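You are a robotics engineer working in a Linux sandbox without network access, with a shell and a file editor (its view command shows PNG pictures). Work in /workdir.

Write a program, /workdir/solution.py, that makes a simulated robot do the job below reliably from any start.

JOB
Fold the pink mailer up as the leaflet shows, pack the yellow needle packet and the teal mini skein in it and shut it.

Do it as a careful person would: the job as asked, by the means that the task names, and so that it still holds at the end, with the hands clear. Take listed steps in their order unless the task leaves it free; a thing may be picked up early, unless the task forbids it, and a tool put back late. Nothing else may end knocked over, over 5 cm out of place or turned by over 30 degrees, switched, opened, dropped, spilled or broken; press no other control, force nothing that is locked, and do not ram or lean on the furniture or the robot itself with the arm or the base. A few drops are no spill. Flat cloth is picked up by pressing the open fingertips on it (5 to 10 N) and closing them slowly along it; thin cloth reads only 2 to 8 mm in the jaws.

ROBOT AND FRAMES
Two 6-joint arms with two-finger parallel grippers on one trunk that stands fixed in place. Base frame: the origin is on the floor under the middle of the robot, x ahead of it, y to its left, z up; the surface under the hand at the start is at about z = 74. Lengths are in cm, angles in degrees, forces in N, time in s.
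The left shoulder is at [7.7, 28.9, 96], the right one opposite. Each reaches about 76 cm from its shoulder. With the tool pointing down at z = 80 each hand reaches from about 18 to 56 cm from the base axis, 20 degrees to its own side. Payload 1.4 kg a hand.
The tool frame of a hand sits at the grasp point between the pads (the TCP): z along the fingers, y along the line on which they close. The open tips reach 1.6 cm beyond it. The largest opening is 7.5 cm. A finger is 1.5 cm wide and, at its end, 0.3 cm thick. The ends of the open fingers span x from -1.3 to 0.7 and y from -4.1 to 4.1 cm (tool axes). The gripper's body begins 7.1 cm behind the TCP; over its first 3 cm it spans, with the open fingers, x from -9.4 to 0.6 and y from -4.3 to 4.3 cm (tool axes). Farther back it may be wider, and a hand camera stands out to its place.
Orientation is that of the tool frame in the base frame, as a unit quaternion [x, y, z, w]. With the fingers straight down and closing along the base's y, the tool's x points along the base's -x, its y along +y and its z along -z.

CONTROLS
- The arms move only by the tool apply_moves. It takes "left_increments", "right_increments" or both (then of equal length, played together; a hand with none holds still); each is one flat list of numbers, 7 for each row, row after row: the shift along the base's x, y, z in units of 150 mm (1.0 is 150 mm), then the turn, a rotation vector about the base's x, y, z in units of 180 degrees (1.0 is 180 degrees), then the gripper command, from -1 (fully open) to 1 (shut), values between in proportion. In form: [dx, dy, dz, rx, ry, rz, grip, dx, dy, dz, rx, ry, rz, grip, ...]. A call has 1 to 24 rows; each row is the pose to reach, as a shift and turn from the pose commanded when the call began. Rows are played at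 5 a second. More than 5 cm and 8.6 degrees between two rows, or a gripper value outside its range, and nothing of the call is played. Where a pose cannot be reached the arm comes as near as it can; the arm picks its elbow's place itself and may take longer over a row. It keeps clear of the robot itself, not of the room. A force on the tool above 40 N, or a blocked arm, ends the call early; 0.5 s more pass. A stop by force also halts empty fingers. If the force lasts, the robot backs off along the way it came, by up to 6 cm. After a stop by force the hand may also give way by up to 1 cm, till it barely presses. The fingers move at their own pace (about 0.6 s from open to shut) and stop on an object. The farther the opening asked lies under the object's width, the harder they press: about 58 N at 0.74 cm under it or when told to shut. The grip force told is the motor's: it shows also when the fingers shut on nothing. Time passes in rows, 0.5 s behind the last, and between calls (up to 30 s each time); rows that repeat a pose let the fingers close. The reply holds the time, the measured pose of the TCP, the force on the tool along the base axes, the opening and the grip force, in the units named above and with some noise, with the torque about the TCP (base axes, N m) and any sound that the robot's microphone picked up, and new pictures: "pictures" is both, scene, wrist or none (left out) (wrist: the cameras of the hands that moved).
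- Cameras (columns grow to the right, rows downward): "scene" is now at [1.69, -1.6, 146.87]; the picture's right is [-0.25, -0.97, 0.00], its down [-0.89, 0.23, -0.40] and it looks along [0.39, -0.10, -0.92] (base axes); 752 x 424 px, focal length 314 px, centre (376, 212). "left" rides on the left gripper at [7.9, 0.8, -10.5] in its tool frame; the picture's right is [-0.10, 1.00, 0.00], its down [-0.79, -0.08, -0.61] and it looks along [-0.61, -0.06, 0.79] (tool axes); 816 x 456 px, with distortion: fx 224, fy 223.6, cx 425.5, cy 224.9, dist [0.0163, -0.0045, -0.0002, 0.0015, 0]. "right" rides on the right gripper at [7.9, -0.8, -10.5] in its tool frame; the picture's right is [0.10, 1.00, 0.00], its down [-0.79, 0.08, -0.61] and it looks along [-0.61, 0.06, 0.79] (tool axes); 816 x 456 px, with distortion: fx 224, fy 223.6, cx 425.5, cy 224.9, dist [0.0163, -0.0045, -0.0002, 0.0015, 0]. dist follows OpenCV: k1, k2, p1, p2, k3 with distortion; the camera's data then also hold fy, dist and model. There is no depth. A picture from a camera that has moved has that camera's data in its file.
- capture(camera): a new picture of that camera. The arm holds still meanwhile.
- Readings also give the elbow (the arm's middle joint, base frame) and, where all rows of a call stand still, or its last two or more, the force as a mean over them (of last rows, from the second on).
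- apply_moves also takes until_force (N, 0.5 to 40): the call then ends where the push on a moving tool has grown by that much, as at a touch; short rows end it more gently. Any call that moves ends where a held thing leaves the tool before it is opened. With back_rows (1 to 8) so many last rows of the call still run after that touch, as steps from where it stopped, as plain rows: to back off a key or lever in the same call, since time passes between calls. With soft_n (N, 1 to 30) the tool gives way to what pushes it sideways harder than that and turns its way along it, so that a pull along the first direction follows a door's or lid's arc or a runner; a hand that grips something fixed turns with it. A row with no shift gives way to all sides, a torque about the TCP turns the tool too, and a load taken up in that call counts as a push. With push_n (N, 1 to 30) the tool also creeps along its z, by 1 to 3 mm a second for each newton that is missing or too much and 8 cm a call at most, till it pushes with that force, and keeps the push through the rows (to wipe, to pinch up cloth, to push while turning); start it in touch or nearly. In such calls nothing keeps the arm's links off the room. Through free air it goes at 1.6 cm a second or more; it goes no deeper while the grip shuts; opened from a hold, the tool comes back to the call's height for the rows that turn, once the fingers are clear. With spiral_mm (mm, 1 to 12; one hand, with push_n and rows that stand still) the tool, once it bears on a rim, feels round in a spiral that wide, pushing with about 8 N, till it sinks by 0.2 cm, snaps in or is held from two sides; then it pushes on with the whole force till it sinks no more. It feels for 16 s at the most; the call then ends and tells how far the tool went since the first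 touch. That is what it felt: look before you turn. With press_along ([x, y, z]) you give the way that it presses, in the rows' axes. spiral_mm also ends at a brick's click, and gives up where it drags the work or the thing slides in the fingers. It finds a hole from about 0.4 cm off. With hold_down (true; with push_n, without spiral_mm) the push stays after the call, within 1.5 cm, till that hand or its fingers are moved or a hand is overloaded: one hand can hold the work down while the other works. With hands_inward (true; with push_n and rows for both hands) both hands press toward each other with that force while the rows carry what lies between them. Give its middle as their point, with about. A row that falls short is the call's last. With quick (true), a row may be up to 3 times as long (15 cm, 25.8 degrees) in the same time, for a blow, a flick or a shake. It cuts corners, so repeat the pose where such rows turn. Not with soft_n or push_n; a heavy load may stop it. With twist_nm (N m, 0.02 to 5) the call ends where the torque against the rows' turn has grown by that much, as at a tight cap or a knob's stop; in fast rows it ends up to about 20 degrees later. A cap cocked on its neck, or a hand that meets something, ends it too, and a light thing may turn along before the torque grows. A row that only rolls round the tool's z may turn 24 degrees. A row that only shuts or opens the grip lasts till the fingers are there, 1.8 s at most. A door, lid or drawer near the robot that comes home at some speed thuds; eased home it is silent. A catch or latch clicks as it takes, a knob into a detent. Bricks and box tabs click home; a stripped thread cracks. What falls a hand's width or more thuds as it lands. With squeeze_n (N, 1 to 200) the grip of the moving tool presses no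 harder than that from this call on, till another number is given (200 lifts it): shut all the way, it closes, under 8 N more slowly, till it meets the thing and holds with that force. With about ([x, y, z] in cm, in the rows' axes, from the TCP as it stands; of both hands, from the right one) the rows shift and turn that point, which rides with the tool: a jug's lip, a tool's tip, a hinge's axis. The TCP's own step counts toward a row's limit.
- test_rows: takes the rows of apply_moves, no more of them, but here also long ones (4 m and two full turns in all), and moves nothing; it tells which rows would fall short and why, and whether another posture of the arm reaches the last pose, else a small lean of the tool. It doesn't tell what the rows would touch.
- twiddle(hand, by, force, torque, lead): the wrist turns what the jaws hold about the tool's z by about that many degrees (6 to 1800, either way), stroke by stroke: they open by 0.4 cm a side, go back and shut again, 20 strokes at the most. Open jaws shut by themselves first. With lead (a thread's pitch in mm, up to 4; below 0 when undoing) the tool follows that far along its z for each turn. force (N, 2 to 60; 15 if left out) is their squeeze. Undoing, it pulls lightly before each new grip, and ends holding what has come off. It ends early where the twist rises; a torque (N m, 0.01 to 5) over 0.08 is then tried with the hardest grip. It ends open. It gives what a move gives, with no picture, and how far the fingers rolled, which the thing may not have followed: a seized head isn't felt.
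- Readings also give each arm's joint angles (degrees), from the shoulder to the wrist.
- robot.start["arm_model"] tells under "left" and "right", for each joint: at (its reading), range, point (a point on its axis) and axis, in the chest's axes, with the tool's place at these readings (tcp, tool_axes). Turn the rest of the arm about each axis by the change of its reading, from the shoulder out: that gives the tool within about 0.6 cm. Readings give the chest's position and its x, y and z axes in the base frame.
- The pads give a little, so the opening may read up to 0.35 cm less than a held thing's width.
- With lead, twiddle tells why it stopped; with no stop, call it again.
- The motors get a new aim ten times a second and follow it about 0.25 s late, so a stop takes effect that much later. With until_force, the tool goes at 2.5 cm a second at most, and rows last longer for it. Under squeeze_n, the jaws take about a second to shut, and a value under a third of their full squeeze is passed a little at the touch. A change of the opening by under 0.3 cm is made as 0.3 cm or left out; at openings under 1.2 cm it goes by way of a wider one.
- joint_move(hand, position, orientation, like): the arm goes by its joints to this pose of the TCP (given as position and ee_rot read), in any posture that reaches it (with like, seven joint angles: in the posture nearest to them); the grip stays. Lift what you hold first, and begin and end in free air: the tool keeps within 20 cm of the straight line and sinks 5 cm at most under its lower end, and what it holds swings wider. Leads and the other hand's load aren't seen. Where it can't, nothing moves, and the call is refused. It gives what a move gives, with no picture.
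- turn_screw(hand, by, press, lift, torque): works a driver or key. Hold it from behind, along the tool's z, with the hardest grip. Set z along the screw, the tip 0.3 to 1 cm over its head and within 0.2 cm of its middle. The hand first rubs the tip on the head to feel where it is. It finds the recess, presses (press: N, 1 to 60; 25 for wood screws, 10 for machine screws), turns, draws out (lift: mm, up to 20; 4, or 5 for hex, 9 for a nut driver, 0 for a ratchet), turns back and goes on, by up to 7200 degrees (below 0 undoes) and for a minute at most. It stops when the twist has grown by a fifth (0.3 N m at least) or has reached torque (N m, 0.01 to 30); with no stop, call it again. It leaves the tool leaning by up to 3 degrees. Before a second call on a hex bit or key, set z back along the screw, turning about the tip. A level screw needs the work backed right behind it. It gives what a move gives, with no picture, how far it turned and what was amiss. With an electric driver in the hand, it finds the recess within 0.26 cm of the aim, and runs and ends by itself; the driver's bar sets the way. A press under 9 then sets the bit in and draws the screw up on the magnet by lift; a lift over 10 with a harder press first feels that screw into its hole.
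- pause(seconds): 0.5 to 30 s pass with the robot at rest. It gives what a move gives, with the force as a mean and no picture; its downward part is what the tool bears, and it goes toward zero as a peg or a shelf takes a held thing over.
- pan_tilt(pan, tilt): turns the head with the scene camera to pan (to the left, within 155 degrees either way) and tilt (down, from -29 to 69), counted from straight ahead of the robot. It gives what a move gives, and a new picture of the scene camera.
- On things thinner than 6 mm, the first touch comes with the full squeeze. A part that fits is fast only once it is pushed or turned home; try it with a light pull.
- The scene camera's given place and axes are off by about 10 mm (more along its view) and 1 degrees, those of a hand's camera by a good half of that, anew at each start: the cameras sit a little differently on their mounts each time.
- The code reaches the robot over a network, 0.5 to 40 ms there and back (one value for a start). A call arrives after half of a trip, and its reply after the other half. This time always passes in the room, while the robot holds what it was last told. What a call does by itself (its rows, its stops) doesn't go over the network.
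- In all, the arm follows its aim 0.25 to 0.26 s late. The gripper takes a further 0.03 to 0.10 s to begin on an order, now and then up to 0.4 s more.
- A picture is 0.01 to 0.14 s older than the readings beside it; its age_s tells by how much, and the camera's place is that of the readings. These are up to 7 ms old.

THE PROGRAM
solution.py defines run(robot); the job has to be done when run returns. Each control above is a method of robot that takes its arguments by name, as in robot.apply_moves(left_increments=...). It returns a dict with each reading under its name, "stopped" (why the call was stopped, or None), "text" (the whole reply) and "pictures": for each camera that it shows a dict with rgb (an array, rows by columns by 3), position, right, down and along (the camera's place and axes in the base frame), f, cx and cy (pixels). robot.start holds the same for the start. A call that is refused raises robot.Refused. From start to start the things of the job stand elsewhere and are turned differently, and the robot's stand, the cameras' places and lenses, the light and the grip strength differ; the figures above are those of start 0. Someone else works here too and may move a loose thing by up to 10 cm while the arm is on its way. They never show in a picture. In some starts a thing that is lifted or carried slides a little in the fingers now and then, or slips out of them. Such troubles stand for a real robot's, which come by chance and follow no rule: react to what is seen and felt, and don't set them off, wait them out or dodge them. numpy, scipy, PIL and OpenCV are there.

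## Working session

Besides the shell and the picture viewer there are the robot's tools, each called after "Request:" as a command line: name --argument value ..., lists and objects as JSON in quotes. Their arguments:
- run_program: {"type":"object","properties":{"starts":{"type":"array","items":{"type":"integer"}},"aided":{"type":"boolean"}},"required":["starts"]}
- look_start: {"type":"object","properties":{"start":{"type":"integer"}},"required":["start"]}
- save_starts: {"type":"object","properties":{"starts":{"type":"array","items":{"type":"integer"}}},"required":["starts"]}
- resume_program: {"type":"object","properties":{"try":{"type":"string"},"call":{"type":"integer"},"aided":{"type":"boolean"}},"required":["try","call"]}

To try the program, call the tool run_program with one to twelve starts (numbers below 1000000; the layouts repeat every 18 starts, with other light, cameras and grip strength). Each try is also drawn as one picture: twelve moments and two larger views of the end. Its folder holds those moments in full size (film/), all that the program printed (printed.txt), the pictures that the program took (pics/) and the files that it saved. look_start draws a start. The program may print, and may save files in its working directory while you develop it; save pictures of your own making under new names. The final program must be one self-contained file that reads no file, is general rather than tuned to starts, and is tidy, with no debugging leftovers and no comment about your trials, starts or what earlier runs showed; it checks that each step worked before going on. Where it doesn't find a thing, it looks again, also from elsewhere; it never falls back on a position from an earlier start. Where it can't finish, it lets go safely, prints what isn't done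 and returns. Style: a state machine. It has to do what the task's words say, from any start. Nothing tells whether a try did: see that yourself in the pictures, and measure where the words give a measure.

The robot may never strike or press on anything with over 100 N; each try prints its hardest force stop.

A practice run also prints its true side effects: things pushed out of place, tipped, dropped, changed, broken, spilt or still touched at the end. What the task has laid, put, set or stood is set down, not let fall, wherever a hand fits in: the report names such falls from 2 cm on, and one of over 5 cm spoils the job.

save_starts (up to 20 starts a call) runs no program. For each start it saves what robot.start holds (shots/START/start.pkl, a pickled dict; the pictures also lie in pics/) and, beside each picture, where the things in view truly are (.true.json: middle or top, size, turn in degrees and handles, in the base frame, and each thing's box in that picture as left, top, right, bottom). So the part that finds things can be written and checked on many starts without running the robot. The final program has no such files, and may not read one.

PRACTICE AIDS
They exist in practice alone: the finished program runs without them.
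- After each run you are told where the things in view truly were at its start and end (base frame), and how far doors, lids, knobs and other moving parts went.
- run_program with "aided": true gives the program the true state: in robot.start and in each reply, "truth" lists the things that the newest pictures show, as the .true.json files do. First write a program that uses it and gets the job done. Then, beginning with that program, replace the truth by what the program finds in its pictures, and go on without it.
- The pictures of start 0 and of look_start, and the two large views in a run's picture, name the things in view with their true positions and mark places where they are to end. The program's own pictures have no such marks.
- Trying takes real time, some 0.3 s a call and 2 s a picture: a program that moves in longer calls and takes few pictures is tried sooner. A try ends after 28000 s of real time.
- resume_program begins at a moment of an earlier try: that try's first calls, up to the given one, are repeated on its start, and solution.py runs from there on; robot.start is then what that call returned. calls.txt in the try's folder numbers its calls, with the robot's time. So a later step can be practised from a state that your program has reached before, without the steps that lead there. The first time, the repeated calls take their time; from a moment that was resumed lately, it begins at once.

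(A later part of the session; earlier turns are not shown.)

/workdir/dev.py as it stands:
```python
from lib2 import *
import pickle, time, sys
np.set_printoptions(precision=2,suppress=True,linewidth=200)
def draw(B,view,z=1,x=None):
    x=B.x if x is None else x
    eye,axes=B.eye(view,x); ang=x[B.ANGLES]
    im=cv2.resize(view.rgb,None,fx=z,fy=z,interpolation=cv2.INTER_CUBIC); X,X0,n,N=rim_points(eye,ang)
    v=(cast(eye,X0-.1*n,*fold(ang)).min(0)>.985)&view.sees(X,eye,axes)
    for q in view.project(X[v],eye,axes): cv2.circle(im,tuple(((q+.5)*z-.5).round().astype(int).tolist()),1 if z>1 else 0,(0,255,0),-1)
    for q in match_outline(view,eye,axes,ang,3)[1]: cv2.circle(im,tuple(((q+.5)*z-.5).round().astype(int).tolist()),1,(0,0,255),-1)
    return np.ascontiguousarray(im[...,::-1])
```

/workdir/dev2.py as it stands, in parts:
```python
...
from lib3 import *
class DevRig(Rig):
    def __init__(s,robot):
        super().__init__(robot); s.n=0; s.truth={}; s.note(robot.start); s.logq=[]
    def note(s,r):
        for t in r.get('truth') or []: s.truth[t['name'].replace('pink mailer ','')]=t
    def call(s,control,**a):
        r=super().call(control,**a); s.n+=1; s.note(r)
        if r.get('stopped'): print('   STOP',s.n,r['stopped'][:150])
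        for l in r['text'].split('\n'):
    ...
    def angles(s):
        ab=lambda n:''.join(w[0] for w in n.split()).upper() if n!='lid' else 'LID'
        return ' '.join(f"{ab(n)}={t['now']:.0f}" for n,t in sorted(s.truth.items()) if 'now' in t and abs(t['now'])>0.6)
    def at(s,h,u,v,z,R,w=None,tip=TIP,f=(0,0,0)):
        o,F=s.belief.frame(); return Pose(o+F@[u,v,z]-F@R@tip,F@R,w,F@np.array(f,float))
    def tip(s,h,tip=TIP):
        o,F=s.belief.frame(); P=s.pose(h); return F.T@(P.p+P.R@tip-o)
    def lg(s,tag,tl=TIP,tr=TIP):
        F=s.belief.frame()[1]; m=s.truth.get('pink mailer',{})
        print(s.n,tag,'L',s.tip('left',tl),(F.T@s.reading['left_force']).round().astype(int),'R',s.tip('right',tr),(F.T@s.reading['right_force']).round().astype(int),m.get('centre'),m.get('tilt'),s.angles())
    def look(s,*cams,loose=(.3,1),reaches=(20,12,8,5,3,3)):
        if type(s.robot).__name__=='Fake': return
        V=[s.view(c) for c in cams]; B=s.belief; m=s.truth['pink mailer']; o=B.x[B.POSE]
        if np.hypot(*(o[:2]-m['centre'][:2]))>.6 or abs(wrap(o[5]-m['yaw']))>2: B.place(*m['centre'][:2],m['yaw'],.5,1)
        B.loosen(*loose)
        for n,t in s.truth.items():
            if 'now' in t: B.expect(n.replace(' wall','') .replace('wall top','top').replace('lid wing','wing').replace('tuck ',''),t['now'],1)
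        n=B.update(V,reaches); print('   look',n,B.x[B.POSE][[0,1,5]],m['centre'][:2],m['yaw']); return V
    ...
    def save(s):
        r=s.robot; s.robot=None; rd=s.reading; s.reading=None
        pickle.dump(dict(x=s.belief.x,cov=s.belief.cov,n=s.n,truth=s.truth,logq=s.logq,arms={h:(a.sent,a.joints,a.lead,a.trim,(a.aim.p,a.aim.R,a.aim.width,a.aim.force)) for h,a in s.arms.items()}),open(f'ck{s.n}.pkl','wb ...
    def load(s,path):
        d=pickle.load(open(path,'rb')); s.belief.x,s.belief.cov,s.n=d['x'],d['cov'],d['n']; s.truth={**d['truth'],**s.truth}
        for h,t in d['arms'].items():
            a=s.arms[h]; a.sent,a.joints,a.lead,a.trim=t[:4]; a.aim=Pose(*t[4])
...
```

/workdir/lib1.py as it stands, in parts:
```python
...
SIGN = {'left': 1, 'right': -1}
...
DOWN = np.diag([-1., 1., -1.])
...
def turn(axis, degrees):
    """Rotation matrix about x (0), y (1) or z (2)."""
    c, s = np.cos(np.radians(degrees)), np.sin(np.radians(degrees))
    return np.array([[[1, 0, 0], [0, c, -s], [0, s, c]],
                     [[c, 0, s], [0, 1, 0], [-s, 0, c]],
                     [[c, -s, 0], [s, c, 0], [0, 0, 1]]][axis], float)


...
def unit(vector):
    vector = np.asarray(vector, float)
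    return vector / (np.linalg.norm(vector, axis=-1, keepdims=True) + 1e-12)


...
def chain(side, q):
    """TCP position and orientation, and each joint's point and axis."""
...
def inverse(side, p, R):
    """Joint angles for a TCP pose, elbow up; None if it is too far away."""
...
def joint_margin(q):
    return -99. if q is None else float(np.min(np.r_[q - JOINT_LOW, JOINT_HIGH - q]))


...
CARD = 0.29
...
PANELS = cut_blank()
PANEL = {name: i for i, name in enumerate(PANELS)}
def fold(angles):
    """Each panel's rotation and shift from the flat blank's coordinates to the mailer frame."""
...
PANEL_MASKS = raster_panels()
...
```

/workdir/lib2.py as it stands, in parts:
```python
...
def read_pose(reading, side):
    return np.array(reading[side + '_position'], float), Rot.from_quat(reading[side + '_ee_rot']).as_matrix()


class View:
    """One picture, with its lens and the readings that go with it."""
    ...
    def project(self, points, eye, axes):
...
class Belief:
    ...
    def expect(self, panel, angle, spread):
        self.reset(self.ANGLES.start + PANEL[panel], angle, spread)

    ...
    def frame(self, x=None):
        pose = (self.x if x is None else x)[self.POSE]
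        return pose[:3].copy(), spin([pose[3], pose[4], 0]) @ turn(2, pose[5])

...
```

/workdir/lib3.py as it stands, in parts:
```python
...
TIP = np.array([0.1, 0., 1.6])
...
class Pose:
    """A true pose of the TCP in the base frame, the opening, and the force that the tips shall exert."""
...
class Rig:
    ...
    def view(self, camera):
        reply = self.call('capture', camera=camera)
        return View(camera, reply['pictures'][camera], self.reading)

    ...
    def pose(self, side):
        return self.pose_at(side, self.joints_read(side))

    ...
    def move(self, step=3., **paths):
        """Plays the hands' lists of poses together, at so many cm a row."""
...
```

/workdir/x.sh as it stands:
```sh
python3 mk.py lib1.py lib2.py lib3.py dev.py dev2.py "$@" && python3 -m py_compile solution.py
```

View /workdir/runs/017_start6/film.png

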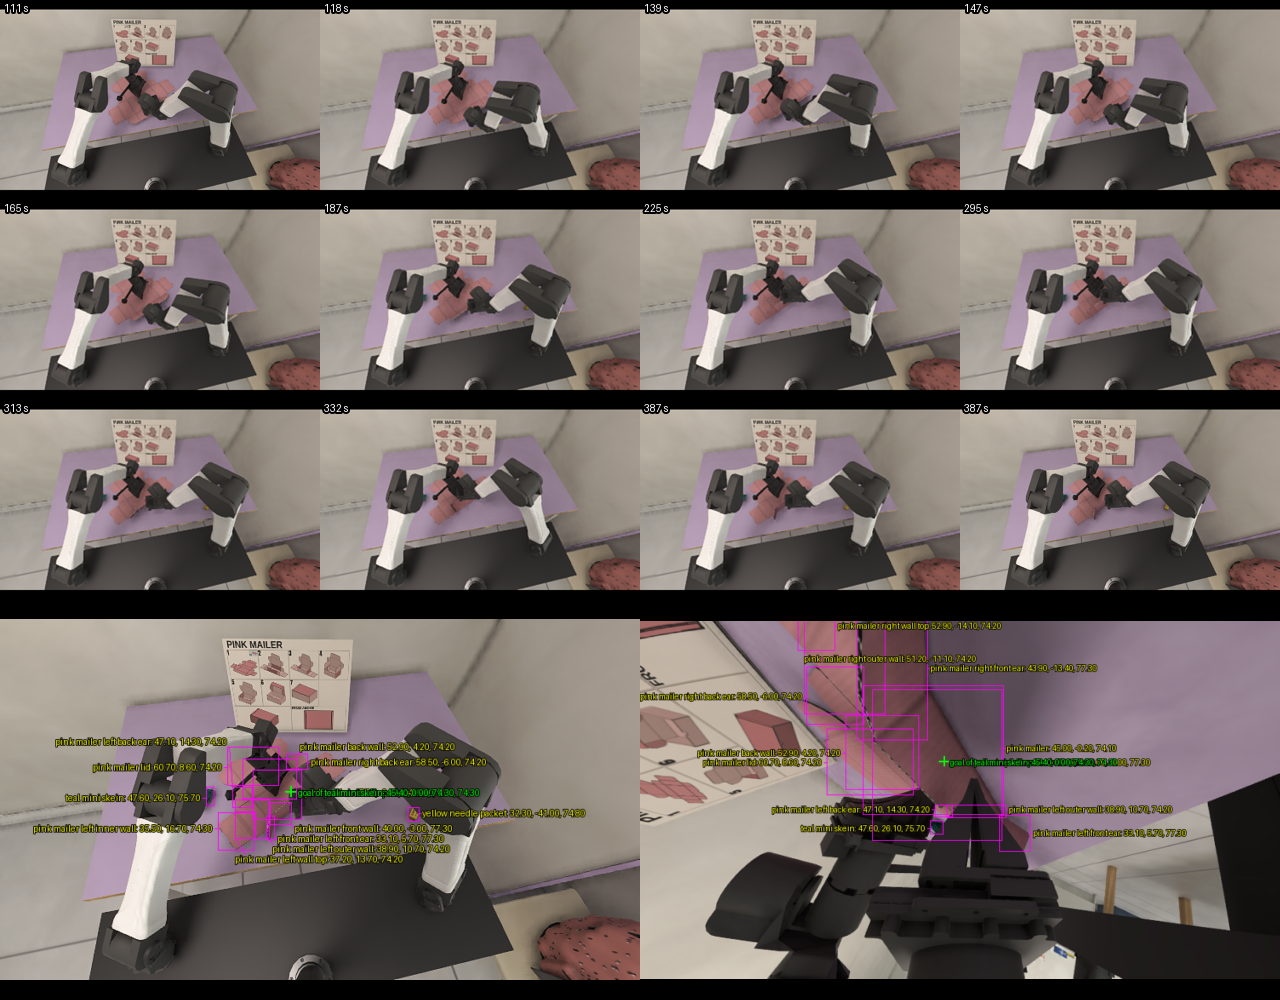

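```bash
cd /workdir; python3 -c "
import cv2,glob
for f in glob.glob('runs/017_start6/film/*')[:2]+['runs/017_start6/film.png']: print(f,cv2.imread(f).shape)"; cat runs/017_start6/printed.txt | head -50
```

```text
runs/017_start6/film/06_225s.png (400, 640, 3)
runs/017_start6/film/04_165s.png (400, 640, 3)
runs/017_start6/film.png (1000, 1280, 3)
   look 226 [ 44.66  -0.27 -62.06] [44.7, -0.3] -62.0
near [-10.93   3.  ] [-0.5  0.9] 22.6 48.7 [44.7, -0.3, 74.1]
up100 [-4.82  5.32] [-5.2  1.4] 22.7 104.7 [44.7, -0.3, 74.1]
   back [-10.28   2.74] [-0.6  0.2] 23.1 53.7 [44.7, -0.3, 74.1]
up100 [-4.44  5.61] [-4.4  0.2] 22.1 107.6 [44.7, -0.3, 74.1]
30s [-4.41  5.48] [-2.4  0.7] 22.6 108.3 [44.7, -0.3, 74.1]
   back [-9.88  3.08] [-1.1  0.8] 23.4 63.4 [44.7, -0.3, 74.1]
up100 [-4.22  5.73] [-3.5  1.9] 22.7 109.2 [44.7, -0.3, 74.1]
30s [-4.1  5.7] [-2.4  0.8] 23.0 110.0 [44.7, -0.3, 74.1]
   back [-9.49  3.35] [-0.5  0.9] 23.9 64.5 [44.7, -0.3, 74.1]
up100 [-4.33  5.57] [-2.9  1.5] 22.9 108.7 [44.7, -0.3, 74.1]
30s [-4.33  5.5 ] [-3.2  0.8] 23.1 108.8 [44.7, -0.3, 74.1]
   back [-9.43  3.41] [-0.6  0.2] 23.2 64.5 [44.7, -0.3, 74.1]
up130 [-2.21  4.61] [-3.1  3.8] 22.4 130.7 [44.7, -0.3, 74.1]
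   back [-9.6   3.34] [-0.   0.9] 23.2 70.4 [44.7, -0.3, 74.1]
up150 [-1.37  3.49] [-9.1 14.7] 22.6 143.8 [44.7, -0.3, 74.1]
   back [-9.24  3.67] [0.6 0.2] 22.8 77.4 [44.7, -0.3, 74.1]
up165 [-0.76  2.7 ] [-13.   24.8] 24.6 153.1 [44.7, -0.3, 74.1]
   back [-8.84  3.99] [ 1.8 -0.8] 22.7 84.2 [44.7, -0.3, 74.1]
up178 [-0.82  1.39] [-18.1  30.7] 22.7 162.2 [44.7, -0.3, 74.1]
   back [-8.46  4.25] [ 1.2 -1.3] 22.7 89.9 [44.8, -0.3, 74.1]
   STOP 135 stopped in row 16 (right hand): the force on the tool passed its limit at 41 N (the readings are from after the stop); the commanded pose is now the m
up178 [-0.42  2.42] [-1.   4.6] 4.3 158.9 [45.0, -0.2, 74.1]
20s [-0.48  2.67] [-0.9  2.7] 5.3 156.2 [45.0, -0.2, 74.1]
   back [-8.96  4.1 ] [ 1.5 -0.4] 5.7 92.9 [45.0, -0.2, 74.1]
30s [-8.78  4.27] [-0.2  0.3] 6.0 92.9 [45.0, -0.2, 74.1]
139 end L [-2.31  1.95  0.31] [-1  1  6] R [ 2.97 -8.78  4.27] [0 0 0] [45.0, -0.2, 74.1] 0 FW=93 LFE=-41 RFE=-41
saved 139
```

```bash
cd /workdir; cat > geo.py <<'EOF'
# offline geometry: hand hulls, clearance, z-buffer renderer (dev only)
from dev import *
from lib3 import Pose, TIP
from scipy.spatial import ConvexHull
import itertools, functools
def box(x,y,z): return np.array(list(itertools.product(x,y,z)),float)
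def tube(a,b,r,n=10):
    a,b=np.array(a,float),np.array(b,float); d=unit(b-a); e=unit(np.cross(d,[.3,.5,.81])); f=np.cross(d,e)
    return np.array([c+r*(np.cos(t)*e+np.sin(t)*f) for t in np.arange(n)*2*np.pi/n for c in (a,b)])
def hand_parts(side,w):
    parts={}
    for s,n in ((1,'f+'),(-1,'f-')):
        f=np.array([[.6,0,1.6],[-.3,0,1.6],[.6,.3,1.6],[-.3,.3,1.6],[.6,0,-6.3],[.6,2.5,-6.3],[-9.4,0,-6.3],[-9.4,2.5,-6.3],[-9.4,0,-5.5],[-9.4,2.2,-5.5]])
        f[:,1]=s*(f[:,1]+w/2); parts[n]=f
    parts['body']=box((-9.4,.6),(-4.3,4.3),(-9.5,-6.3)); parts['motor']=tube((-4.4,0,-9.5),(-4.4,0,-20),2.9)
    y=.8*SIGN[side]; parts['cam']=box((7.6,10.4),(y-1.4,y+1.4),(-13.3,-10.4)); parts['rod']=box((-2,8),(-.6,.6),(-12.6,-11.4))
    return parts
def arm_parts(side,p,R,w,arm=True):
    parts={n:p+P@R.T for n,P in hand_parts(side,w).items()}
    q=inverse(side,p,R)
    if q is not None and arm:
        _,_,J,A=chain(side,q)
        parts['link']=tube(J[3],J[4],3.3); parts['swaym']=tube(J[4]-4*A[4],J[4]+4*A[4],3); parts['pitchm']=tube(J[3]-4*A[3],J[3]+4*A[3],3.2); parts['fore']=tube(J[2],J[3],3.3)
    return parts
def panel_grid(step=.3):
    out=[]
    for i,m in enumerate(PANEL_MASKS):
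        k=int(step*10); r,c=np.nonzero(m[::k,::k]); P=np.c_[c*step-25,r*step-15,0*r]
        o=np.array(list(PANELS.values())[i][3],float); E=[a+(b-a)*t for a,b in zip(o,np.roll(o,-1,0)) for t in np.arange(0,1,.15/np.linalg.norm(b-a))]
        out.append(np.r_[P,np.c_[E,np.zeros(len(E))]])
    return out
GRID=panel_grid()
AB={n:(''.join(w[0] for w in n.split()).upper() if ' ' in n else n) for n in PANELS}
def angs(**k):
    a=np.zeros(len(PANELS))
    for n,i in PANEL.items(): a[i]=k.get(AB[n],0)
    return a
def sdist(P,X):
    eq=ConvexHull(P).equations; return (X@eq[:,:3].T+eq[:,3]).max(1)
def surf(P,step=.8):
    out=[]
    for t in P[ConvexHull(P).simplices]:
        n=int(max(np.linalg.norm(t-np.roll(t,1,0),axis=1))/step)+1
        W=np.array([(i,j,n-i-j) for i in range(n+1) for j in range(n+1-i)])/n; out.append(W@t)
    return np.concatenate(out)
class State:
    "o,F: mailer frame; ang: fold angles; hands: side -> (p,R,w) true, base frame"
    def __init__(s,o,F,ang,hands,tag=''): s.o,s.F,s.ang,s.hands,s.tag=np.array(o,float),F,ang,hands,tag
    def parts(s): return {h:{n:(P-s.o)@s.F for n,P in arm_parts(h,*v).items()} for h,v in s.hands.items()}
    def clear(s,lim=.6):
        T,S=fold(s.ang); X=[g@t.T+d for g,t,d in zip(GRID,T,S)]; out=[]; parts=s.parts()
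        for h,pp in parts.items():
            for n,P in pp.items():
                lo,hi=P.min(0)-lim-.2,P.max(0)+lim+.2
                for name,x in zip(PANELS,X):
                    x=x[np.all((x>lo)&(x<hi),1)]
                    if len(x):
                        d=sdist(P,x).min()-CARD/2
                        if d<lim: out.append(f'{h[0]}.{n}/{AB[name]}:{d:.1f}')
                if P[:,2].min()<(lim if n[0]!='f' or n=='fore' else .1): out.append(f'{h[0]}.{n}/table:{P[:,2].min():.1f}')
                W=P@s.F.T+s.o; d=np.maximum(surf(W)[:,0]-16,surf(W)[:,2]-84).min() if W[:,0].min()<20 else 9
                if d<3: out.append(f'{h[0]}.{n}/platform:{d:.1f}')
            q=inverse(h,*s.hands[h][:2])
            if q is None or joint_margin(q)<10 or q[2]<38: out.append(f'{h[0]}.q:{None if q is None else q.round().astype(int).tolist()}')
        if len(parts)==2:
            best=(9,)
            for n,P in parts['left'].items():
                x=None
                for m,Q in parts['right'].items():
                    if np.all(P.min(0)<Q.max(0)+4) and np.all(Q.min(0)<P.max(0)+4):
                        x=surf(P) if x is None else x; best=min(best,(sdist(Q,x).min(),n,m))
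            if best[0]<3.5: out.append(f'l.{best[1]}/r.{best[2]}:{best[0]:.1f}')
        return ' '.join(out)
    def tris(s):
        T,S=fold(s.ang); out=[]
        for i,(name,(_,_,_,o)) in enumerate(PANELS.items()):
            o=np.array(o,float); P=np.r_[np.c_[o,np.full(len(o),-CARD/2)],np.c_[o,np.full(len(o),CARD/2)]]@T[i].T+S[i]
            col=(110,200,255) if 'ear' in name else (255,170,190) if 'inner' in name else (150,230,200) if 'wing' in name or name=='flap' else (170,160,255)
            out+=[(t,col) for t in P[ConvexHull(P).simplices]]
        for h,pp in s.parts().items():
            for n,P in pp.items():
                if n=='fore': continue
                col=np.array((200,130,90) if h=='left' else (90,150,90))*(1.25 if n=='f+' else 1)
                out+=[(t,col) for t in P[ConvexHull(P).simplices]]
        return out
    def render(s,view,c=(0,0,6),span=44,W=400,H=300):
        az,el={'front':(0,0),'top':(0,90),'right':(90,0),'left':(-90,0),'back':(180,0)}.get(view,view)
        A=turn(2,az)@turn(0,-el); r,f,u=A.T; k=W/span; im=np.full((H,W,3),255,'u1'); Z=np.full((H,W),1e9); L=unit(-f+.6*u+.35*r)
        pr=lambda P:np.c_[W/2+k*(P-c)@r,H/2-k*(P-c)@u,(P-c)@f]
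        for g in range(-30,31,5):
            for seg in ([[g,-30,0],[g,30,0]],[[-30,g,0],[30,g,0]]): q=pr(np.array(seg,float)).round().astype(int); cv2.line(im,q[0,:2].tolist(),q[1,:2].tolist(),(215,215,215))
        for t,col in s.tris():
            q=pr(t); x0,y0=np.maximum(q[:,:2].min(0).astype(int),0); x1,y1=np.minimum(q[:,:2].max(0).astype(int)+2,[W,H])
            M=np.c_[q[:,:2],np.ones(3)]
            if x1<=x0 or y1<=y0 or abs(np.linalg.det(M))<1e-3: continue
            yy,xx=np.mgrid[y0:y1,x0:x1]; b=np.stack([xx,yy,0*xx+1],-1)@np.linalg.inv(M); z=b@q[:,2]; m=(b.min(-1)>-1e-6)&(z<Z[y0:y1,x0:x1])
            n=unit(np.cross(t[1]-t[0],t[2]-t[0])); Z[y0:y1,x0:x1][m]=z[m]; im[y0:y1,x0:x1][m]=np.clip(np.array(col)*(.5+.5*abs(n@L)),0,255)
        Zc=np.minimum(Z,500); im[abs(cv2.Laplacian(Zc,cv2.CV_64F))>.8]//=2
        cv2.putText(im,f'{s.tag} {view}',(3,12),0,.42,(0,0,200),1); return im
def sheet(states,views,out='v/a.png',cols=None,**k):
    ims=[s.render(v,**k) for s in states for v in views]; cols=cols or (len(views) if len(views)>2 else 4)
    while len(ims)%cols: ims.append(ims[0]*0+255)
    cv2.imwrite(out,np.vstack([np.hstack(ims[i:i+cols]) for i in range(0,len(ims),cols)]))
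def lean(yaw=0,tu=0,tv=0): return turn(0,tv)@turn(1,-tu)@turn(2,90+yaw)@DOWN
def mk(ang,x=37,tag='',yaw=-90,**hands):
    "hands: side=(u,v,z,R,w[,tip])"
    o,F=np.array([x,0,74.]),turn(2,yaw); H={}
    for h,(u,v,z,R,w,*t) in hands.items(): H[h]=(o+F@[u,v,z]-F@R@(t[0] if t else TIP),F@R,w)
    return State(o,F,ang,H,tag)
EOF
cat > t8.py <<'EOF'
from geo import *
import json
ims=[]
for st in (0,3,6):
    r=pickle.load(open(f'shots/{st}/start.pkl','rb')); v=View('scene',r['pictures']['scene'],r); z=3
    im=cv2.resize(v.rgb[...,::-1],None,fx=z,fy=z,interpolation=cv2.INTER_CUBIC); im=(255*(im/255.)**.55).astype('u1')
    for h in SIGN:
        for n,P in arm_parts(h,*read_pose(r,h),7.5).items():
            q=(v.project(P,v.position,v.axes)+.5)*z; cv2.polylines(im,[cv2.convexHull(q.astype(np.int32))],True,(0,255,0) if n[0]=='f' else (255,255,0),1)
    ims.append(im[30:560,450:1750])
cv2.imwrite('v/a.png',np.vstack(ims[:2]))
EOF
python3 t8.py
```

```text
(no output)
```

View /workdir/v/a.png

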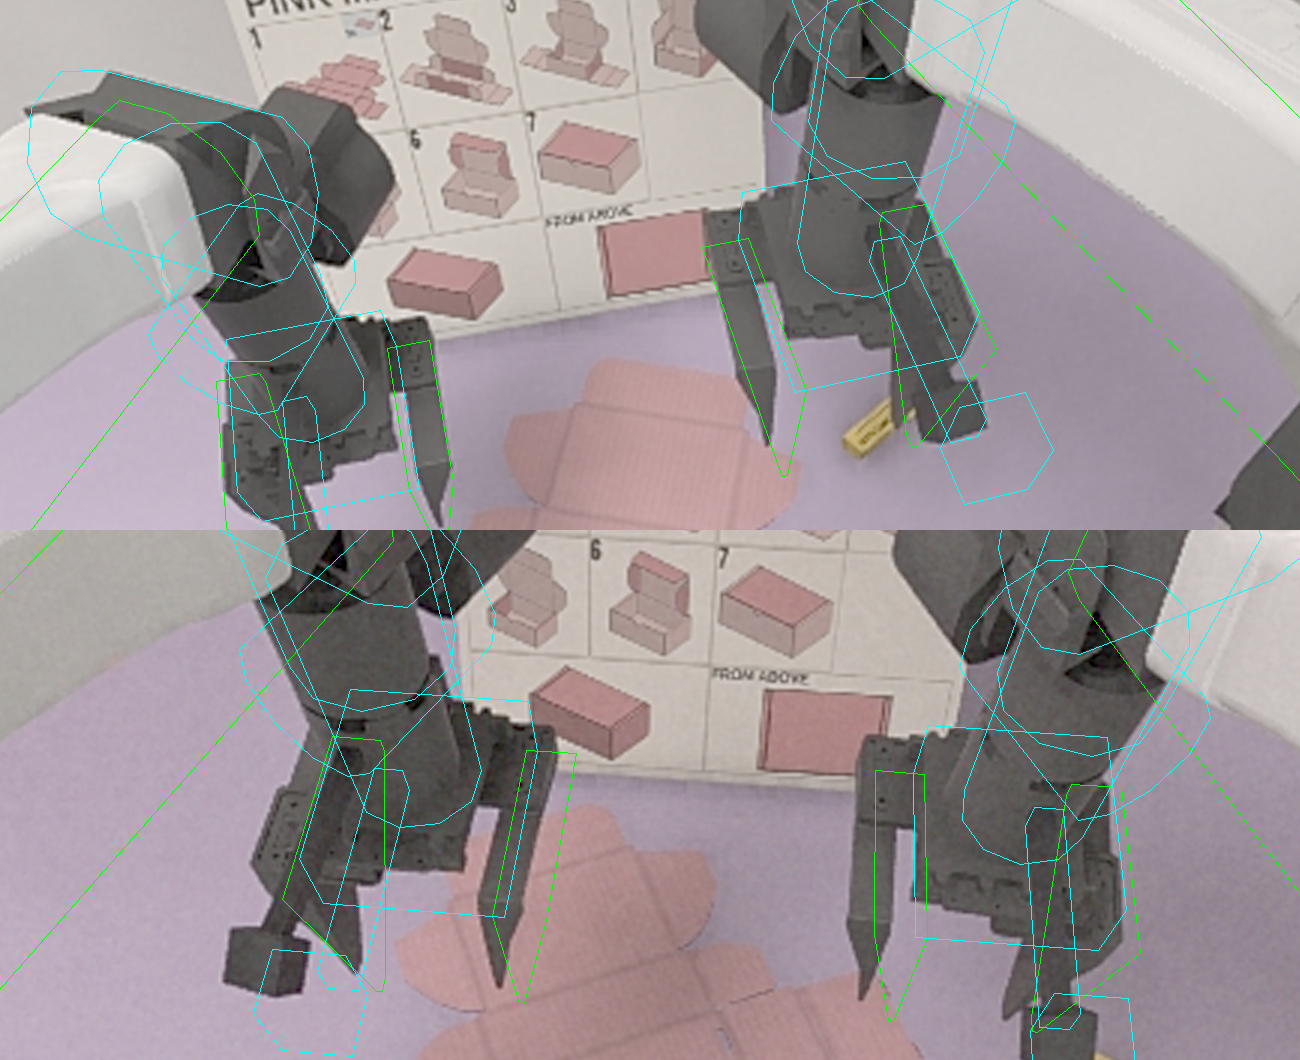

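```bash
cd /workdir; sed -i 's/\[.6,2.5,-6.3\]/[.6,2.1,-6.3]/; s/\[-9.4,2.5,-6.3\]/[-9.4,2.1,-6.3]/; s/\[-9.4,2.2,-5.5\]/[-9.4,1.9,-5.5]/' geo.py
python3 - <<'EOF'
s=open('dev2.py').read()
s=s.replace("s.logq=[]","s.logq=[]; s.film=[]")
s=s.replace("""    def lg(s,tag,tl=TIP,tr=TIP):
        F=s.belief.frame()[1]; m=s.truth.get('pink mailer',{})
""","""    def snap(s,tag):
        m=s.truth['pink mailer']; a=np.zeros(len(PANELS))
        for n,t in s.truth.items():
            if 'now' in t: a[PANEL[short(n)]]=t['now']
        s.film.append((f'{s.n} {tag}',np.array(m['centre'])-[0,0,.1],turn(2,m['yaw']),a,{h:(s.pose(h).p,s.pose(h).R,s.reading[h+'_grip_width']) for h in SIGN}))
        pickle.dump(s.film,open('film.pkl','wb'))
    def lg(s,tag,tl=TIP,tr=TIP):
        F=s.belief.frame()[1]; m=s.truth.get('pink mailer',{}); s.snap(tag)
""")
s=s.replace("m.get('centre'),m.get('tilt'),s.angles())","m.get('centre'),m.get('yaw'),m.get('tilt',''),s.angles())")
s=s.replace("B.expect(n.replace(' wall','') .replace('wall top','top').replace('lid wing','wing').replace('tuck ',''),t['now'],1)","B.expect(short(n),t['now'],1)")
s=s.replace("class DevRig","def short(n): return n.replace(' wall','').replace('lid wing','wing').replace('tuck ','')\nclass DevRig")
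s=s.replace("ab=lambda n:''.join(w[0] for w in n.split()).upper() if n!='lid' else 'LID'","ab=lambda n:''.join(w[0] for w in short(n).split()).upper() if ' ' in short(n) else short(n)")
s=s.replace("s.tip('left',tl),","s.tip('left',tl).round(1),").replace("s.tip('right',tr),","s.tip('right',tr).round(1),")
open('dev2.py','w').write(s)
EOF
cat > show.py <<'EOF'
# show.py run idx,idx views [span cu cv cz]: renders logged moments
from geo import *
import glob
f=pickle.load(open(glob.glob(f'runs/{sys.argv[1]}*/film.pkl')[0] if sys.argv[1]!='dry' else 'film.pkl','rb')); S=[State(o,F,a,H,t) for t,o,F,a,H in f]
if len(sys.argv)<3:
    for i,s in enumerate(S): print(i,s.tag,s.clear())
else:
    S=[S[int(i)] for i in sys.argv[2].split(',')]; k=dict(span=float(sys.argv[4]),c=np.array(sys.argv[5:8],float)) if len(sys.argv)>4 else {}
    for s in S: print(s.tag,s.clear())
    sheet(S,[tuple(map(float,v.split(':'))) if ':' in v else v for v in sys.argv[3].split(',')],**k)
EOF
cat > e15.py <<'EOF'
def drag(g,h,u,v,x,y,yaw,hy,f=8,w=7.5):
    B=g.belief; R=lean(hy)
    g.move(**{h:g.at(h,u,v,4,R,w)}); g.move(step=.7,**{h:g.at(h,u,v,.29,R,w,f=(0,0,-f))}); g.lg('press')
    a=B.x[B.POSE][[0,1,5]].copy(); b=np.array([x,y,yaw]); path=[]
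    for t in np.linspace(0,1,9)[1:]:
        B.x[np.array([36,37,41])]=a+t*(b-a); path.append(g.at(h,u,v,.29,R,w,f=(0,0,-f)))
    g.move(step=1,**{h:path}); g.lg('dragged')
    g.move(**{h:g.at(h,u,v,5,R,w)})
def run(robot):
    g=DevRig(robot); g.load('/workdir/runs/009_start6/ck25.pkl'); h='right'
    g.view('scene')
    drag(g,h,0,0,36,0,-42,0,6); g.look('right'); 
    drag(g,h,0,0,34,0,-100,20,12); g.look('right')
    drag(g,h,0,0,32,0,-90,20,4); g.look('right','left'); g.lg('end')
    g.save()
EOF
sh x.sh e15.py
```

```text
(no output)
```

Request:
resume_program --try "009_start6" --call 25 --aided true

```text
start 6: the program ran to its end; ended at 50 s after 17 calls; force stops 0; side effects: none; picture: runs/019_start6/film.png
truly, at the start (base frame, cm): pink mailer middle [42.3, -0.2, 74.1], turned -72.0 degrees; yellow needle packet middle [32.3, -41.0, 74.8], turned -42.0 degrees; pink mailer inside top [42.7, -0.1, 74.3], turned -72.0 degrees; teal mini skein middle [47.6, 26.1, 75.7], turned -33.0 degrees; pink mailer left front ear middle [30.3, 8.1, 74.1], turned to -0.0 degrees (shut 90.0, open 0.0); pink mailer right front ear middle [37.4, -14.0, 74.1], turned to -0.0 degrees (shut 90.0, open 0.0); pink mailer left outer wall middle [38.5, 11.7, 74.1], turned to -0.0 degrees (shut 90.0, open 0.0); pink mailer left wall top middle [37.4, 15.0, 74.1], turned to 0.0 degrees (shut 90.0, open 0.0); pink mailer left inner wall middle [36.4, 18.3, 74.1], turned to 0.0 degrees (shut 90.0, open 0.0); pink mailer front wall middle [33.8, -3.0, 74.1], turned to 0.0 degrees (shut 90.0, open 0.0); pink mailer right outer wall middle [46.2, -12.1, 74.1], turned to -0.0 degrees (shut 90.0, open 0.0); pink mailer right wall top middle [47.3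, -15.4, 74.1], turned to 0.0 degrees (shut 90.0, open 0.0); pink mailer right inner wall middle [48.3, -18.7, 74.1], turned to 0.0 degrees (shut 90.0, open 0.0); pink mailer left back ear middle [47.3, 13.6, 74.1], turned to 0.0 degrees (shut 90.0, open 0.0); pink mailer back wall middle [51.0, 2.6, 74.1], turned to -0.0 degrees (shut 90.0, open 0.0); pink mailer right back ear middle [54.4, -8.5, 74.1], turned to 0.0 degrees (shut 90.0, open 0.0)
truly, at the end (base frame, cm): pink mailer middle [34.5, 0.9, 74.1], turned -71.0 degrees; yellow needle packet middle [32.3, -41.0, 74.8], turned -42.0 degrees; pink mailer inside top [34.9, 1.1, 74.3], turned -71.0 degrees; teal mini skein middle [47.6, 26.1, 75.7], turned -33.0 degrees; pink mailer front wall middle [26.0, -2.0, 74.2], turned to 0.1 degrees (shut 90.0, open 0.0); pink mailer back wall middle [43.1, 3.9, 74.1], turned to -0.0 degrees (shut 90.0, open 0.0); pink mailer right outer wall middle [38.5, -10.9, 74.2], turned to 0.0 degrees (shut 90.0, open 0.0); pink mailer left outer wall middle [30.5, 12.8, 74.2], turned to 0.0 degrees (shut 90.0, open 0.0); pink mailer right front ear middle [29.8, -12.9, 74.2], turned to 0.0 degrees (shut 90.0, open 0.0); pink mailer left front ear middle [22.3, 9.1, 74.2], turned to 0.0 degrees (shut 90.0, open 0.0); pink mailer right wall top middle [39.7, -14.2, 74.2], turned to 0.0 degrees (shut 90.0, open 0.0); pink mailer right back ear middle [46.7, -7.2, 74.2], turned to 0.2 degrees (shut 90.0, open 0.0); pink mailer left back ear middle [39.2, 14.8, 74.2], turned to 0.0 degrees (shut 90.0, open 0.0); pink mailer left wall top middle [29.3, 16.1, 74.2], turned to 0.0 degrees (shut 90.0, open 0.0); pink mailer left inner wall middle [28.2, 19.3, 74.2], turned to 0.0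 degrees (shut 90.0, open 0.0); pink mailer right inner wall middle [40.8, -17.4, 74.2], turned to 0.0 degrees (shut 90.0, open 0.0)
truly, parts that move: pink mailer left front ear turns from 90 (shut) to 0 (open) degrees: -0 at the start, -0 to -0 on the way, 0 at the end; pink mailer right front ear turns from 90 (shut) to 0 (open) degrees: -0 at the start, -0 to -0 on the way, 0 at the end; pink mailer left outer wall turns from 90 (shut) to 0 (open) degrees: -0 at the start, -0 to 0.2 on the way, 0 at the end; pink mailer left wall top turns from 90 (shut) to 0 (open) degrees: 0 at the start, 0 to 0 on the way, 0 at the end; pink mailer left inner wall turns from 90 (shut) to 0 (open) degrees: 0 at the start, 0 to 0 on the way, 0 at the end; pink mailer front wall turns from 90 (shut) to 0 (open) degrees: 0 at the start, 0 to 0.1 on the way, 0.1 at the end; pink mailer right outer wall turns from 90 (shut) to 0 (open) degrees: -0 at the start, -0 to 0.1 on the way, 0 at the end; pink mailer right wall top turns from 90 (shut) to 0 (open) degrees: 0 at the start, 0 to 0 on the way, 0 at the end
28 press L [-20.8  -5.3  15.8] [0 0 0] R [ 0.1 -0.1  0.1] [ 0 -1  7] [42.3, -0.2, 74.1] -72.0 0 
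29 dragged L [-15.8   9.9  15.8] [-1  1  0] R [0.3 1.3 0.3] [2 3 9] [37.6, -0.3, 74.1] -69.0 0 
   look 127 [ 37.35  -0.34 -68.29] [37.6, -0.4] -69.0
33 press L [-19.3   0.8  15.8] [-1 -1  0] R [ 0.2 -0.1  0.1] [ 0  1 14] [37.6, -0.4, 74.1] -69.0 0 
34 dragged L [-17.1  -6.1  15.8] [0 0 0] R [0.6 1.1 0.3] [ 3  4 15] [37.2, 0.0, 74.1] -69.0 0 
   look 129 [ 36.97   0.15 -69.26] [37.1, 0.2] -69.0
38 press L [-18.7   0.7  15.8] [-1 -1  0] R [0.3 0.  0.2] [1 1 7] [37.1, 0.2, 74.1] -69.0 0 
39 dragged L [-17.9  -1.   15.8] [ 1 -1  0] R [-0.2  0.8  0.3] [0 4 3] [34.6, 0.9, 74.1] -71.0 0 
   look 306 [ 34.41   0.88 -71.26] [34.5, 0.9] -71.0
42 end L [-17.2   2.2  15.8] [ 0  0 -1] R [ 0.1 -2.2  4.8] [ 0  0 -2] [34.5, 0.9, 74.1] -71.0 0 
saved 42
```

```bash
cd /workdir; cat > e16.py <<'EOF'
def drag2(g,pts,x,y,yaw,f=6,mu=.35,w=0):
    B=g.belief; a=B.x[B.POSE][[0,1,5]].copy(); b=np.array([x,y,yaw]); Rw={h:turn(0,-10*s)@DOWN for h,s in SIGN.items()}
    def P(h,z,f=(0,0,0)):
        o,F=B.frame(); return Pose(o+F@[*pts[h],z]-Rw[h]@TIP,Rw[h],w,f)
    g.move(**{h:P(h,4) for h in SIGN}); g.move(step=.7,**{h:P(h,.29,(0,0,-f)) for h in SIGN}); g.lg('press')
    path={h:[] for h in SIGN}
    for t in np.linspace(0,1,9)[1:]:
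        old={h:P(h,0).p for h in SIGN}; B.x[np.array([36,37,41])]=a+t*(b-a)
        for h in SIGN: path[h].append(P(h,.29,f*(mu*unit(P(h,0).p-old[h])-[0,0,1])))
    g.move(step=1,**path); g.lg('dragged')
    g.move(**{h:P(h,.29) for h in SIGN});g.move(**{h:P(h,5) for h in SIGN})
def run(robot):
    g=DevRig(robot); g.load('/workdir/runs/009_start6/ck25.pkl'); h='right'
    g.view('scene'); pts=dict(left=(-12.5,0),right=(12.5,0))
    drag2(g,pts,38,0,-42,6); g.look('right'); 
    drag2(g,pts,36,0,-105,10); g.look('right')
    drag2(g,pts,32,0,-90,4); g.look('right','left'); g.lg('end')
    g.save()
    g.move(left=g.at('left',-8,0,3,lean(0,15),7.5)); g.move(step=.7,left=g.at('left',-8,0,.29,lean(0,0),7.5,f=(0,0,-28)))
    for R,w in ((lean(0),0),(lean(0,-30),0),(lean(0,0,25),0),(lean(0),5)):
        g.move(right=g.at(h,12,-3,2,R,w)); g.move(step=.7,right=g.at(h,12,-3,.29,R,w,f=(0,0,-8)))
        for u,v in ((12,-6),(12,-8),(15,-3),(19,-3)):
            g.move(step=.5,right=g.at(h,u,v,.29,R,w,f=(0,0,-8))); F=g.belief.frame()[1].T@g.reading['right_force']; print(g.tip(h),F,round(np.hypot(*F[:2])/F[2],2),g.truth['pink mailer']['centre'])
        g.move(right=g.at(h,17,-3,2,R,w))
EOF
sh x.sh e16.py
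```

```text
(no output)
```

Request:
resume_program --try "009_start6" --call 25 --aided true

```text
start 6: the program ran to its end; ended at 104 s after 50 calls; force stops 0; side effects: kit box is still touched; picture: runs/020_start6/film.png
truly, at the start (base frame, cm): pink mailer middle [42.3, -0.2, 74.1], turned -72.0 degrees; yellow needle packet middle [32.3, -41.0, 74.8], turned -42.0 degrees; pink mailer inside top [42.7, -0.1, 74.3], turned -72.0 degrees; teal mini skein middle [47.6, 26.1, 75.7], turned -33.0 degrees; pink mailer left front ear middle [30.3, 8.1, 74.1], turned to -0.0 degrees (shut 90.0, open 0.0); pink mailer right front ear middle [37.4, -14.0, 74.1], turned to -0.0 degrees (shut 90.0, open 0.0); pink mailer left outer wall middle [38.5, 11.7, 74.1], turned to -0.0 degrees (shut 90.0, open 0.0); pink mailer left wall top middle [37.4, 15.0, 74.1], turned to 0.0 degrees (shut 90.0, open 0.0); pink mailer left inner wall middle [36.4, 18.3, 74.1], turned to 0.0 degrees (shut 90.0, open 0.0); pink mailer front wall middle [33.8, -3.0, 74.1], turned to 0.0 degrees (shut 90.0, open 0.0); pink mailer right outer wall middle [46.2, -12.1, 74.1], turned to -0.0 degrees (shut 90.0, open 0.0); pink mailer right wall top middle [47.3, -15.4, 74.1], turned to 0.0 degrees (shut 90.0, open 0.0); pink mailer right inner wall middle [48.3, -18.7, 74.1], turned to 0.0 degrees (shut 90.0, open 0.0); pink mailer left back ear middle [47.3, 13.6, 74.1], turned to 0.0 degrees (shut 90.0, open 0.0); pink mailer back wall middle [51.0, 2.6, 74.1], turned to -0.0 degrees (shut 90.0, open 0.0); pink mailer right back ear middle [54.4, -8.5, 74.1], turned to 0.0 degrees (shut 90.0, open 0.0)
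truly, at the end (base frame, cm): pink mailer middle [33.2, -0.1, 74.1], turned -90.0 degrees; yellow needle packet middle [32.3, -41.0, 74.8], turned -42.0 degrees; pink mailer inside top [33.6, -0.1, 74.3], turned -90.0 degrees; teal mini skein middle [47.6, 26.1, 75.7], turned -33.0 degrees; pink mailer left outer wall middle [33.3, 12.4, 74.1], turned to 0.0 degrees (shut 90.0, open 0.0); pink mailer right wall top middle [33.1, -16.1, 74.2], turned to -0.1 degrees (shut 90.0, open 0.0); pink mailer right inner wall middle [33.1, -19.5, 74.2], turned to 0.1 degrees (shut 90.0, open 0.0); pink mailer right outer wall middle [33.1, -12.6, 74.2], turned to 0.0 degrees (shut 90.0, open 0.0); pink mailer left wall top middle [33.3, 15.9, 74.2], turned to 0.3 degrees (shut 90.0, open 0.0); pink mailer right back ear middle [42.1, -11.8, 74.2], turned to 0.1 degrees (shut 90.0, open 0.0); pink mailer left back ear middle [42.2, 11.4, 74.2], turned to 0.1 degrees (shut 90.0, open 0.0); pink mailer left front ear middle [24.4, 11.5, 74.2], turned to 0.1 degrees (shut 90.0, open 0.0); pink mailer left inner wall middle [33.3, 19.3, 74.2], turned to -0.0 degrees (shut 90.0, open 0.0); pink mailer back wall middle [42.3, -0.2, 74.1], turned to 0.0 degrees (shut 90.0, open 0.0); pink mailer front wall middle [24.2, -0.1, 74.2], turned to 0.1 degrees (shut 90.0, open 0.0); pink mailer right front ear middle [24.2, -11.7, 74.2], turned to 0.1 degrees (shut 90.0, open 0.0)
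truly, parts that move: pink mailer left front ear turns from 90 (shut) to 0 (open) degrees: -0 at the start, -0 to 0.1 on the way, 0.1 at the end; pink mailer right front ear turns from 90 (shut) to 0 (open) degrees: -0 at the start, -0 to 0.1 on the way, 0.1 at the end; pink mailer left outer wall turns from 90 (shut) to 0 (open) degrees: -0 at the start, -0 to -0 on the way, 0 at the end; pink mailer left wall top turns from 90 (shut) to 0 (open) degrees: 0 at the start, 0 to 0.3 on the way, 0.3 at the end; pink mailer left inner wall turns from 90 (shut) to 0 (open) degrees: 0 at the start, 0 to 0 on the way, -0 at the end; pink mailer front wall turns from 90 (shut) to 0 (open) degrees: 0 at the start, 0 to 0.1 on the way, 0.1 at the end; pink mailer right outer wall turns from 90 (shut) to 0 (open) degrees: -0 at the start, -0 to -0 on the way, 0 at the end; pink mailer right wall top turns from 90 (shut) to 0 (open) degrees: 0 at the start, -0.2 to 0.4 on the way, -0.1 at the end
 5] R [12.5  0.   0.1] [ 1 -4  4] [39.0, 0.2, 74.2] -51.0 0 
   look 128 [ 38.91   0.21 -50.55] [39.0, 0.2] -51.0
34 press L [-13.1   0.    0.1] [-1  0 10] R [12.6 -0.4  0. ] [ 1  1 11] [39.0, 0.2, 74.1] -51.0 0 
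35 dragged L [-12.6   0.4   0.1] [ 0 -3  4] R [12.6  0.1  0.2] [ 0  5 10] [37.0, -0.4, 74.1] -91.0 0 
   look 176 [ 36.81  -0.36 -91.  ] [37.0, -0.4] -91.0
40 press L [-12.6  -0.3   0.1] [ 0 -1  3] R [12.6 -0.2  0.2] [1 1 6] [37.0, -0.4, 74.1] -91.0 0 
41 dragged L [-12.6   0.1   0.2] [0 3 4] R [12.6  0.2  0.3] [0 3 5] [33.2, 0.0, 74.2] -91.0 0 
   look 296 [ 33.07  -0.11 -90.89] [33.2, 0.0] -91.0
45 end L [-12.6  -0.7   5. ] [0 1 0] R [12.2 -0.3  4.9] [ 0  1 -1] [33.2, 0.0, 74.2] -91.0 0 
saved 45
[12.13 -3.6   0.22] [ 2.22  5.34 13.6 ] 0.42 [33.2, 0.0, 74.1]
   SAYS 51 right hand out of reach, approached as far as the arm can: row 4 (row 4: the arm would meet the robot's body; short by 0.5 cm and 0.0 degrees)
[12.03 -4.16  0.2 ] [ 2.97  8.35 13.4 ] 0.66 [33.2, 0.0, 74.1]
[14.58 -2.68  0.21] [-1.96 -2.43  2.7 ] 1.16 [33.2, 0.0, 74.1]
[17.83 -2.21  0.22] [-3.82  0.94  6.5 ] 0.6 [33.2, 0.0, 74.1]
[12.38 -3.62  0.23] [ 9.92  5.06 19.7 ] 0.57 [33.2, 0.0, 74.1]
   SAYS 58 right hand out of reach, approached as far as the arm can: row 2 (row 2: the arm would meet the robot's body; short by 0.7 cm and 0.0 degrees)
[12.4  -3.73  0.24] [10.42  5.06 19.8 ] 0.59 [33.2, 0.0, 74.1]
[15.2  -1.7   0.28] [-0.66 -2.51  4.9 ] 0.53 [33.2, 0.0, 74.1]
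[19.21 -0.79  0.31] [-0.88 -1.01  1.6 ] 0.84 [33.2, -0.1, 74.1]
   SAYS 63 right hand out of reach, approached as far as the arm can: row 3 (row 3: the arm would meet the robot's body; short by 1.0 cm and 1.0 degrees)
   SAYS 64 right hand out of reach, approached as far as the arm can: row 1 (row 1: the arm would meet the robot's body; short by 0.5 cm and 1.0 degrees)
[12.57 -1.51  0.65] [-0.59 -0.61  1.1 ] 0.77 [33.2, -0.1, 74.1]
   SAYS 65 right hand out of reach, approached as far as the arm can: row 1 (row 1: the arm would meet the robot's body; short by 0.7 cm and 0.0 degrees)
[12.57 -1.51  0.65] [-0.3 -0.1  1. ] 0.32 [33.2, -0.1, 74.1]
[14.9   3.58  0.58] [ 1.12 -1.08  1.3 ] 1.2 [33.2, -0.1, 74.1]
[18.48  3.57  0.58] [-1.22  1.18  0.5 ] 3.4 [33.2, -0.1, 74.1]
[11.68  1.7   0.56] [-1.01  0.68  0.6 ] 2.04 [33.2, -0.1, 74.1]
[11.72 -0.29  0.62] [-1.01  0.68 -1.7 ] -0.72 [33.2, -0.1, 74.1]
[14.71  4.86  0.65] [ 0.33 -1.7   0.9 ] 1.92 [33.2, -0.1, 74.1]
[18.75  4.71  0.63] [-0.53  1.69 -0.5 ] -3.54 [33.2, -0.1, 74.1]
```

```bash
cd /workdir; head -14 runs/020*/printed.txt
```

```text
28 press L [-12.7  -0.3   0.1] [-1  0  5] R [12.5 -0.3  0.1] [ 1 -3  8] [42.3, -0.2, 74.1] -72.0 0 
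29 dragged L [-12.5   0.2   0.2] [2 3 5] R [12.5  0.   0.1] [ 1 -4  4] [39.0, 0.2, 74.2] -51.0 0 
   look 128 [ 38.91   0.21 -50.55] [39.0, 0.2] -51.0
34 press L [-13.1   0.    0.1] [-1  0 10] R [12.6 -0.4  0. ] [ 1  1 11] [39.0, 0.2, 74.1] -51.0 0 
35 dragged L [-12.6   0.4   0.1] [ 0 -3  4] R [12.6  0.1  0.2] [ 0  5 10] [37.0, -0.4, 74.1] -91.0 0 
   look 176 [ 36.81  -0.36 -91.  ] [37.0, -0.4] -91.0
40 press L [-12.6  -0.3   0.1] [ 0 -1  3] R [12.6 -0.2  0.2] [1 1 6] [37.0, -0.4, 74.1] -91.0 0 
41 dragged L [-12.6   0.1   0.2] [0 3 4] R [12.6  0.2  0.3] [0 3 5] [33.2, 0.0, 74.2] -91.0 0 
   look 296 [ 33.07  -0.11 -90.89] [33.2, 0.0] -91.0
45 end L [-12.6  -0.7   5. ] [0 1 0] R [12.2 -0.3  4.9] [ 0  1 -1] [33.2, 0.0, 74.2] -91.0 0 
saved 45
[12.13 -3.6   0.22] [ 2.22  5.34 13.6 ] 0.42 [33.2, 0.0, 74.1]
   SAYS 51 right hand out of reach, approached as far as the arm can: row 4 (row 4: the arm would meet the robot's body; short by 0.5 cm and 0.0 degrees)
[12.03 -4.16  0.2 ] [ 2.97  8.35 13.4 ] 0.66 [33.2, 0.0, 74.1]
```

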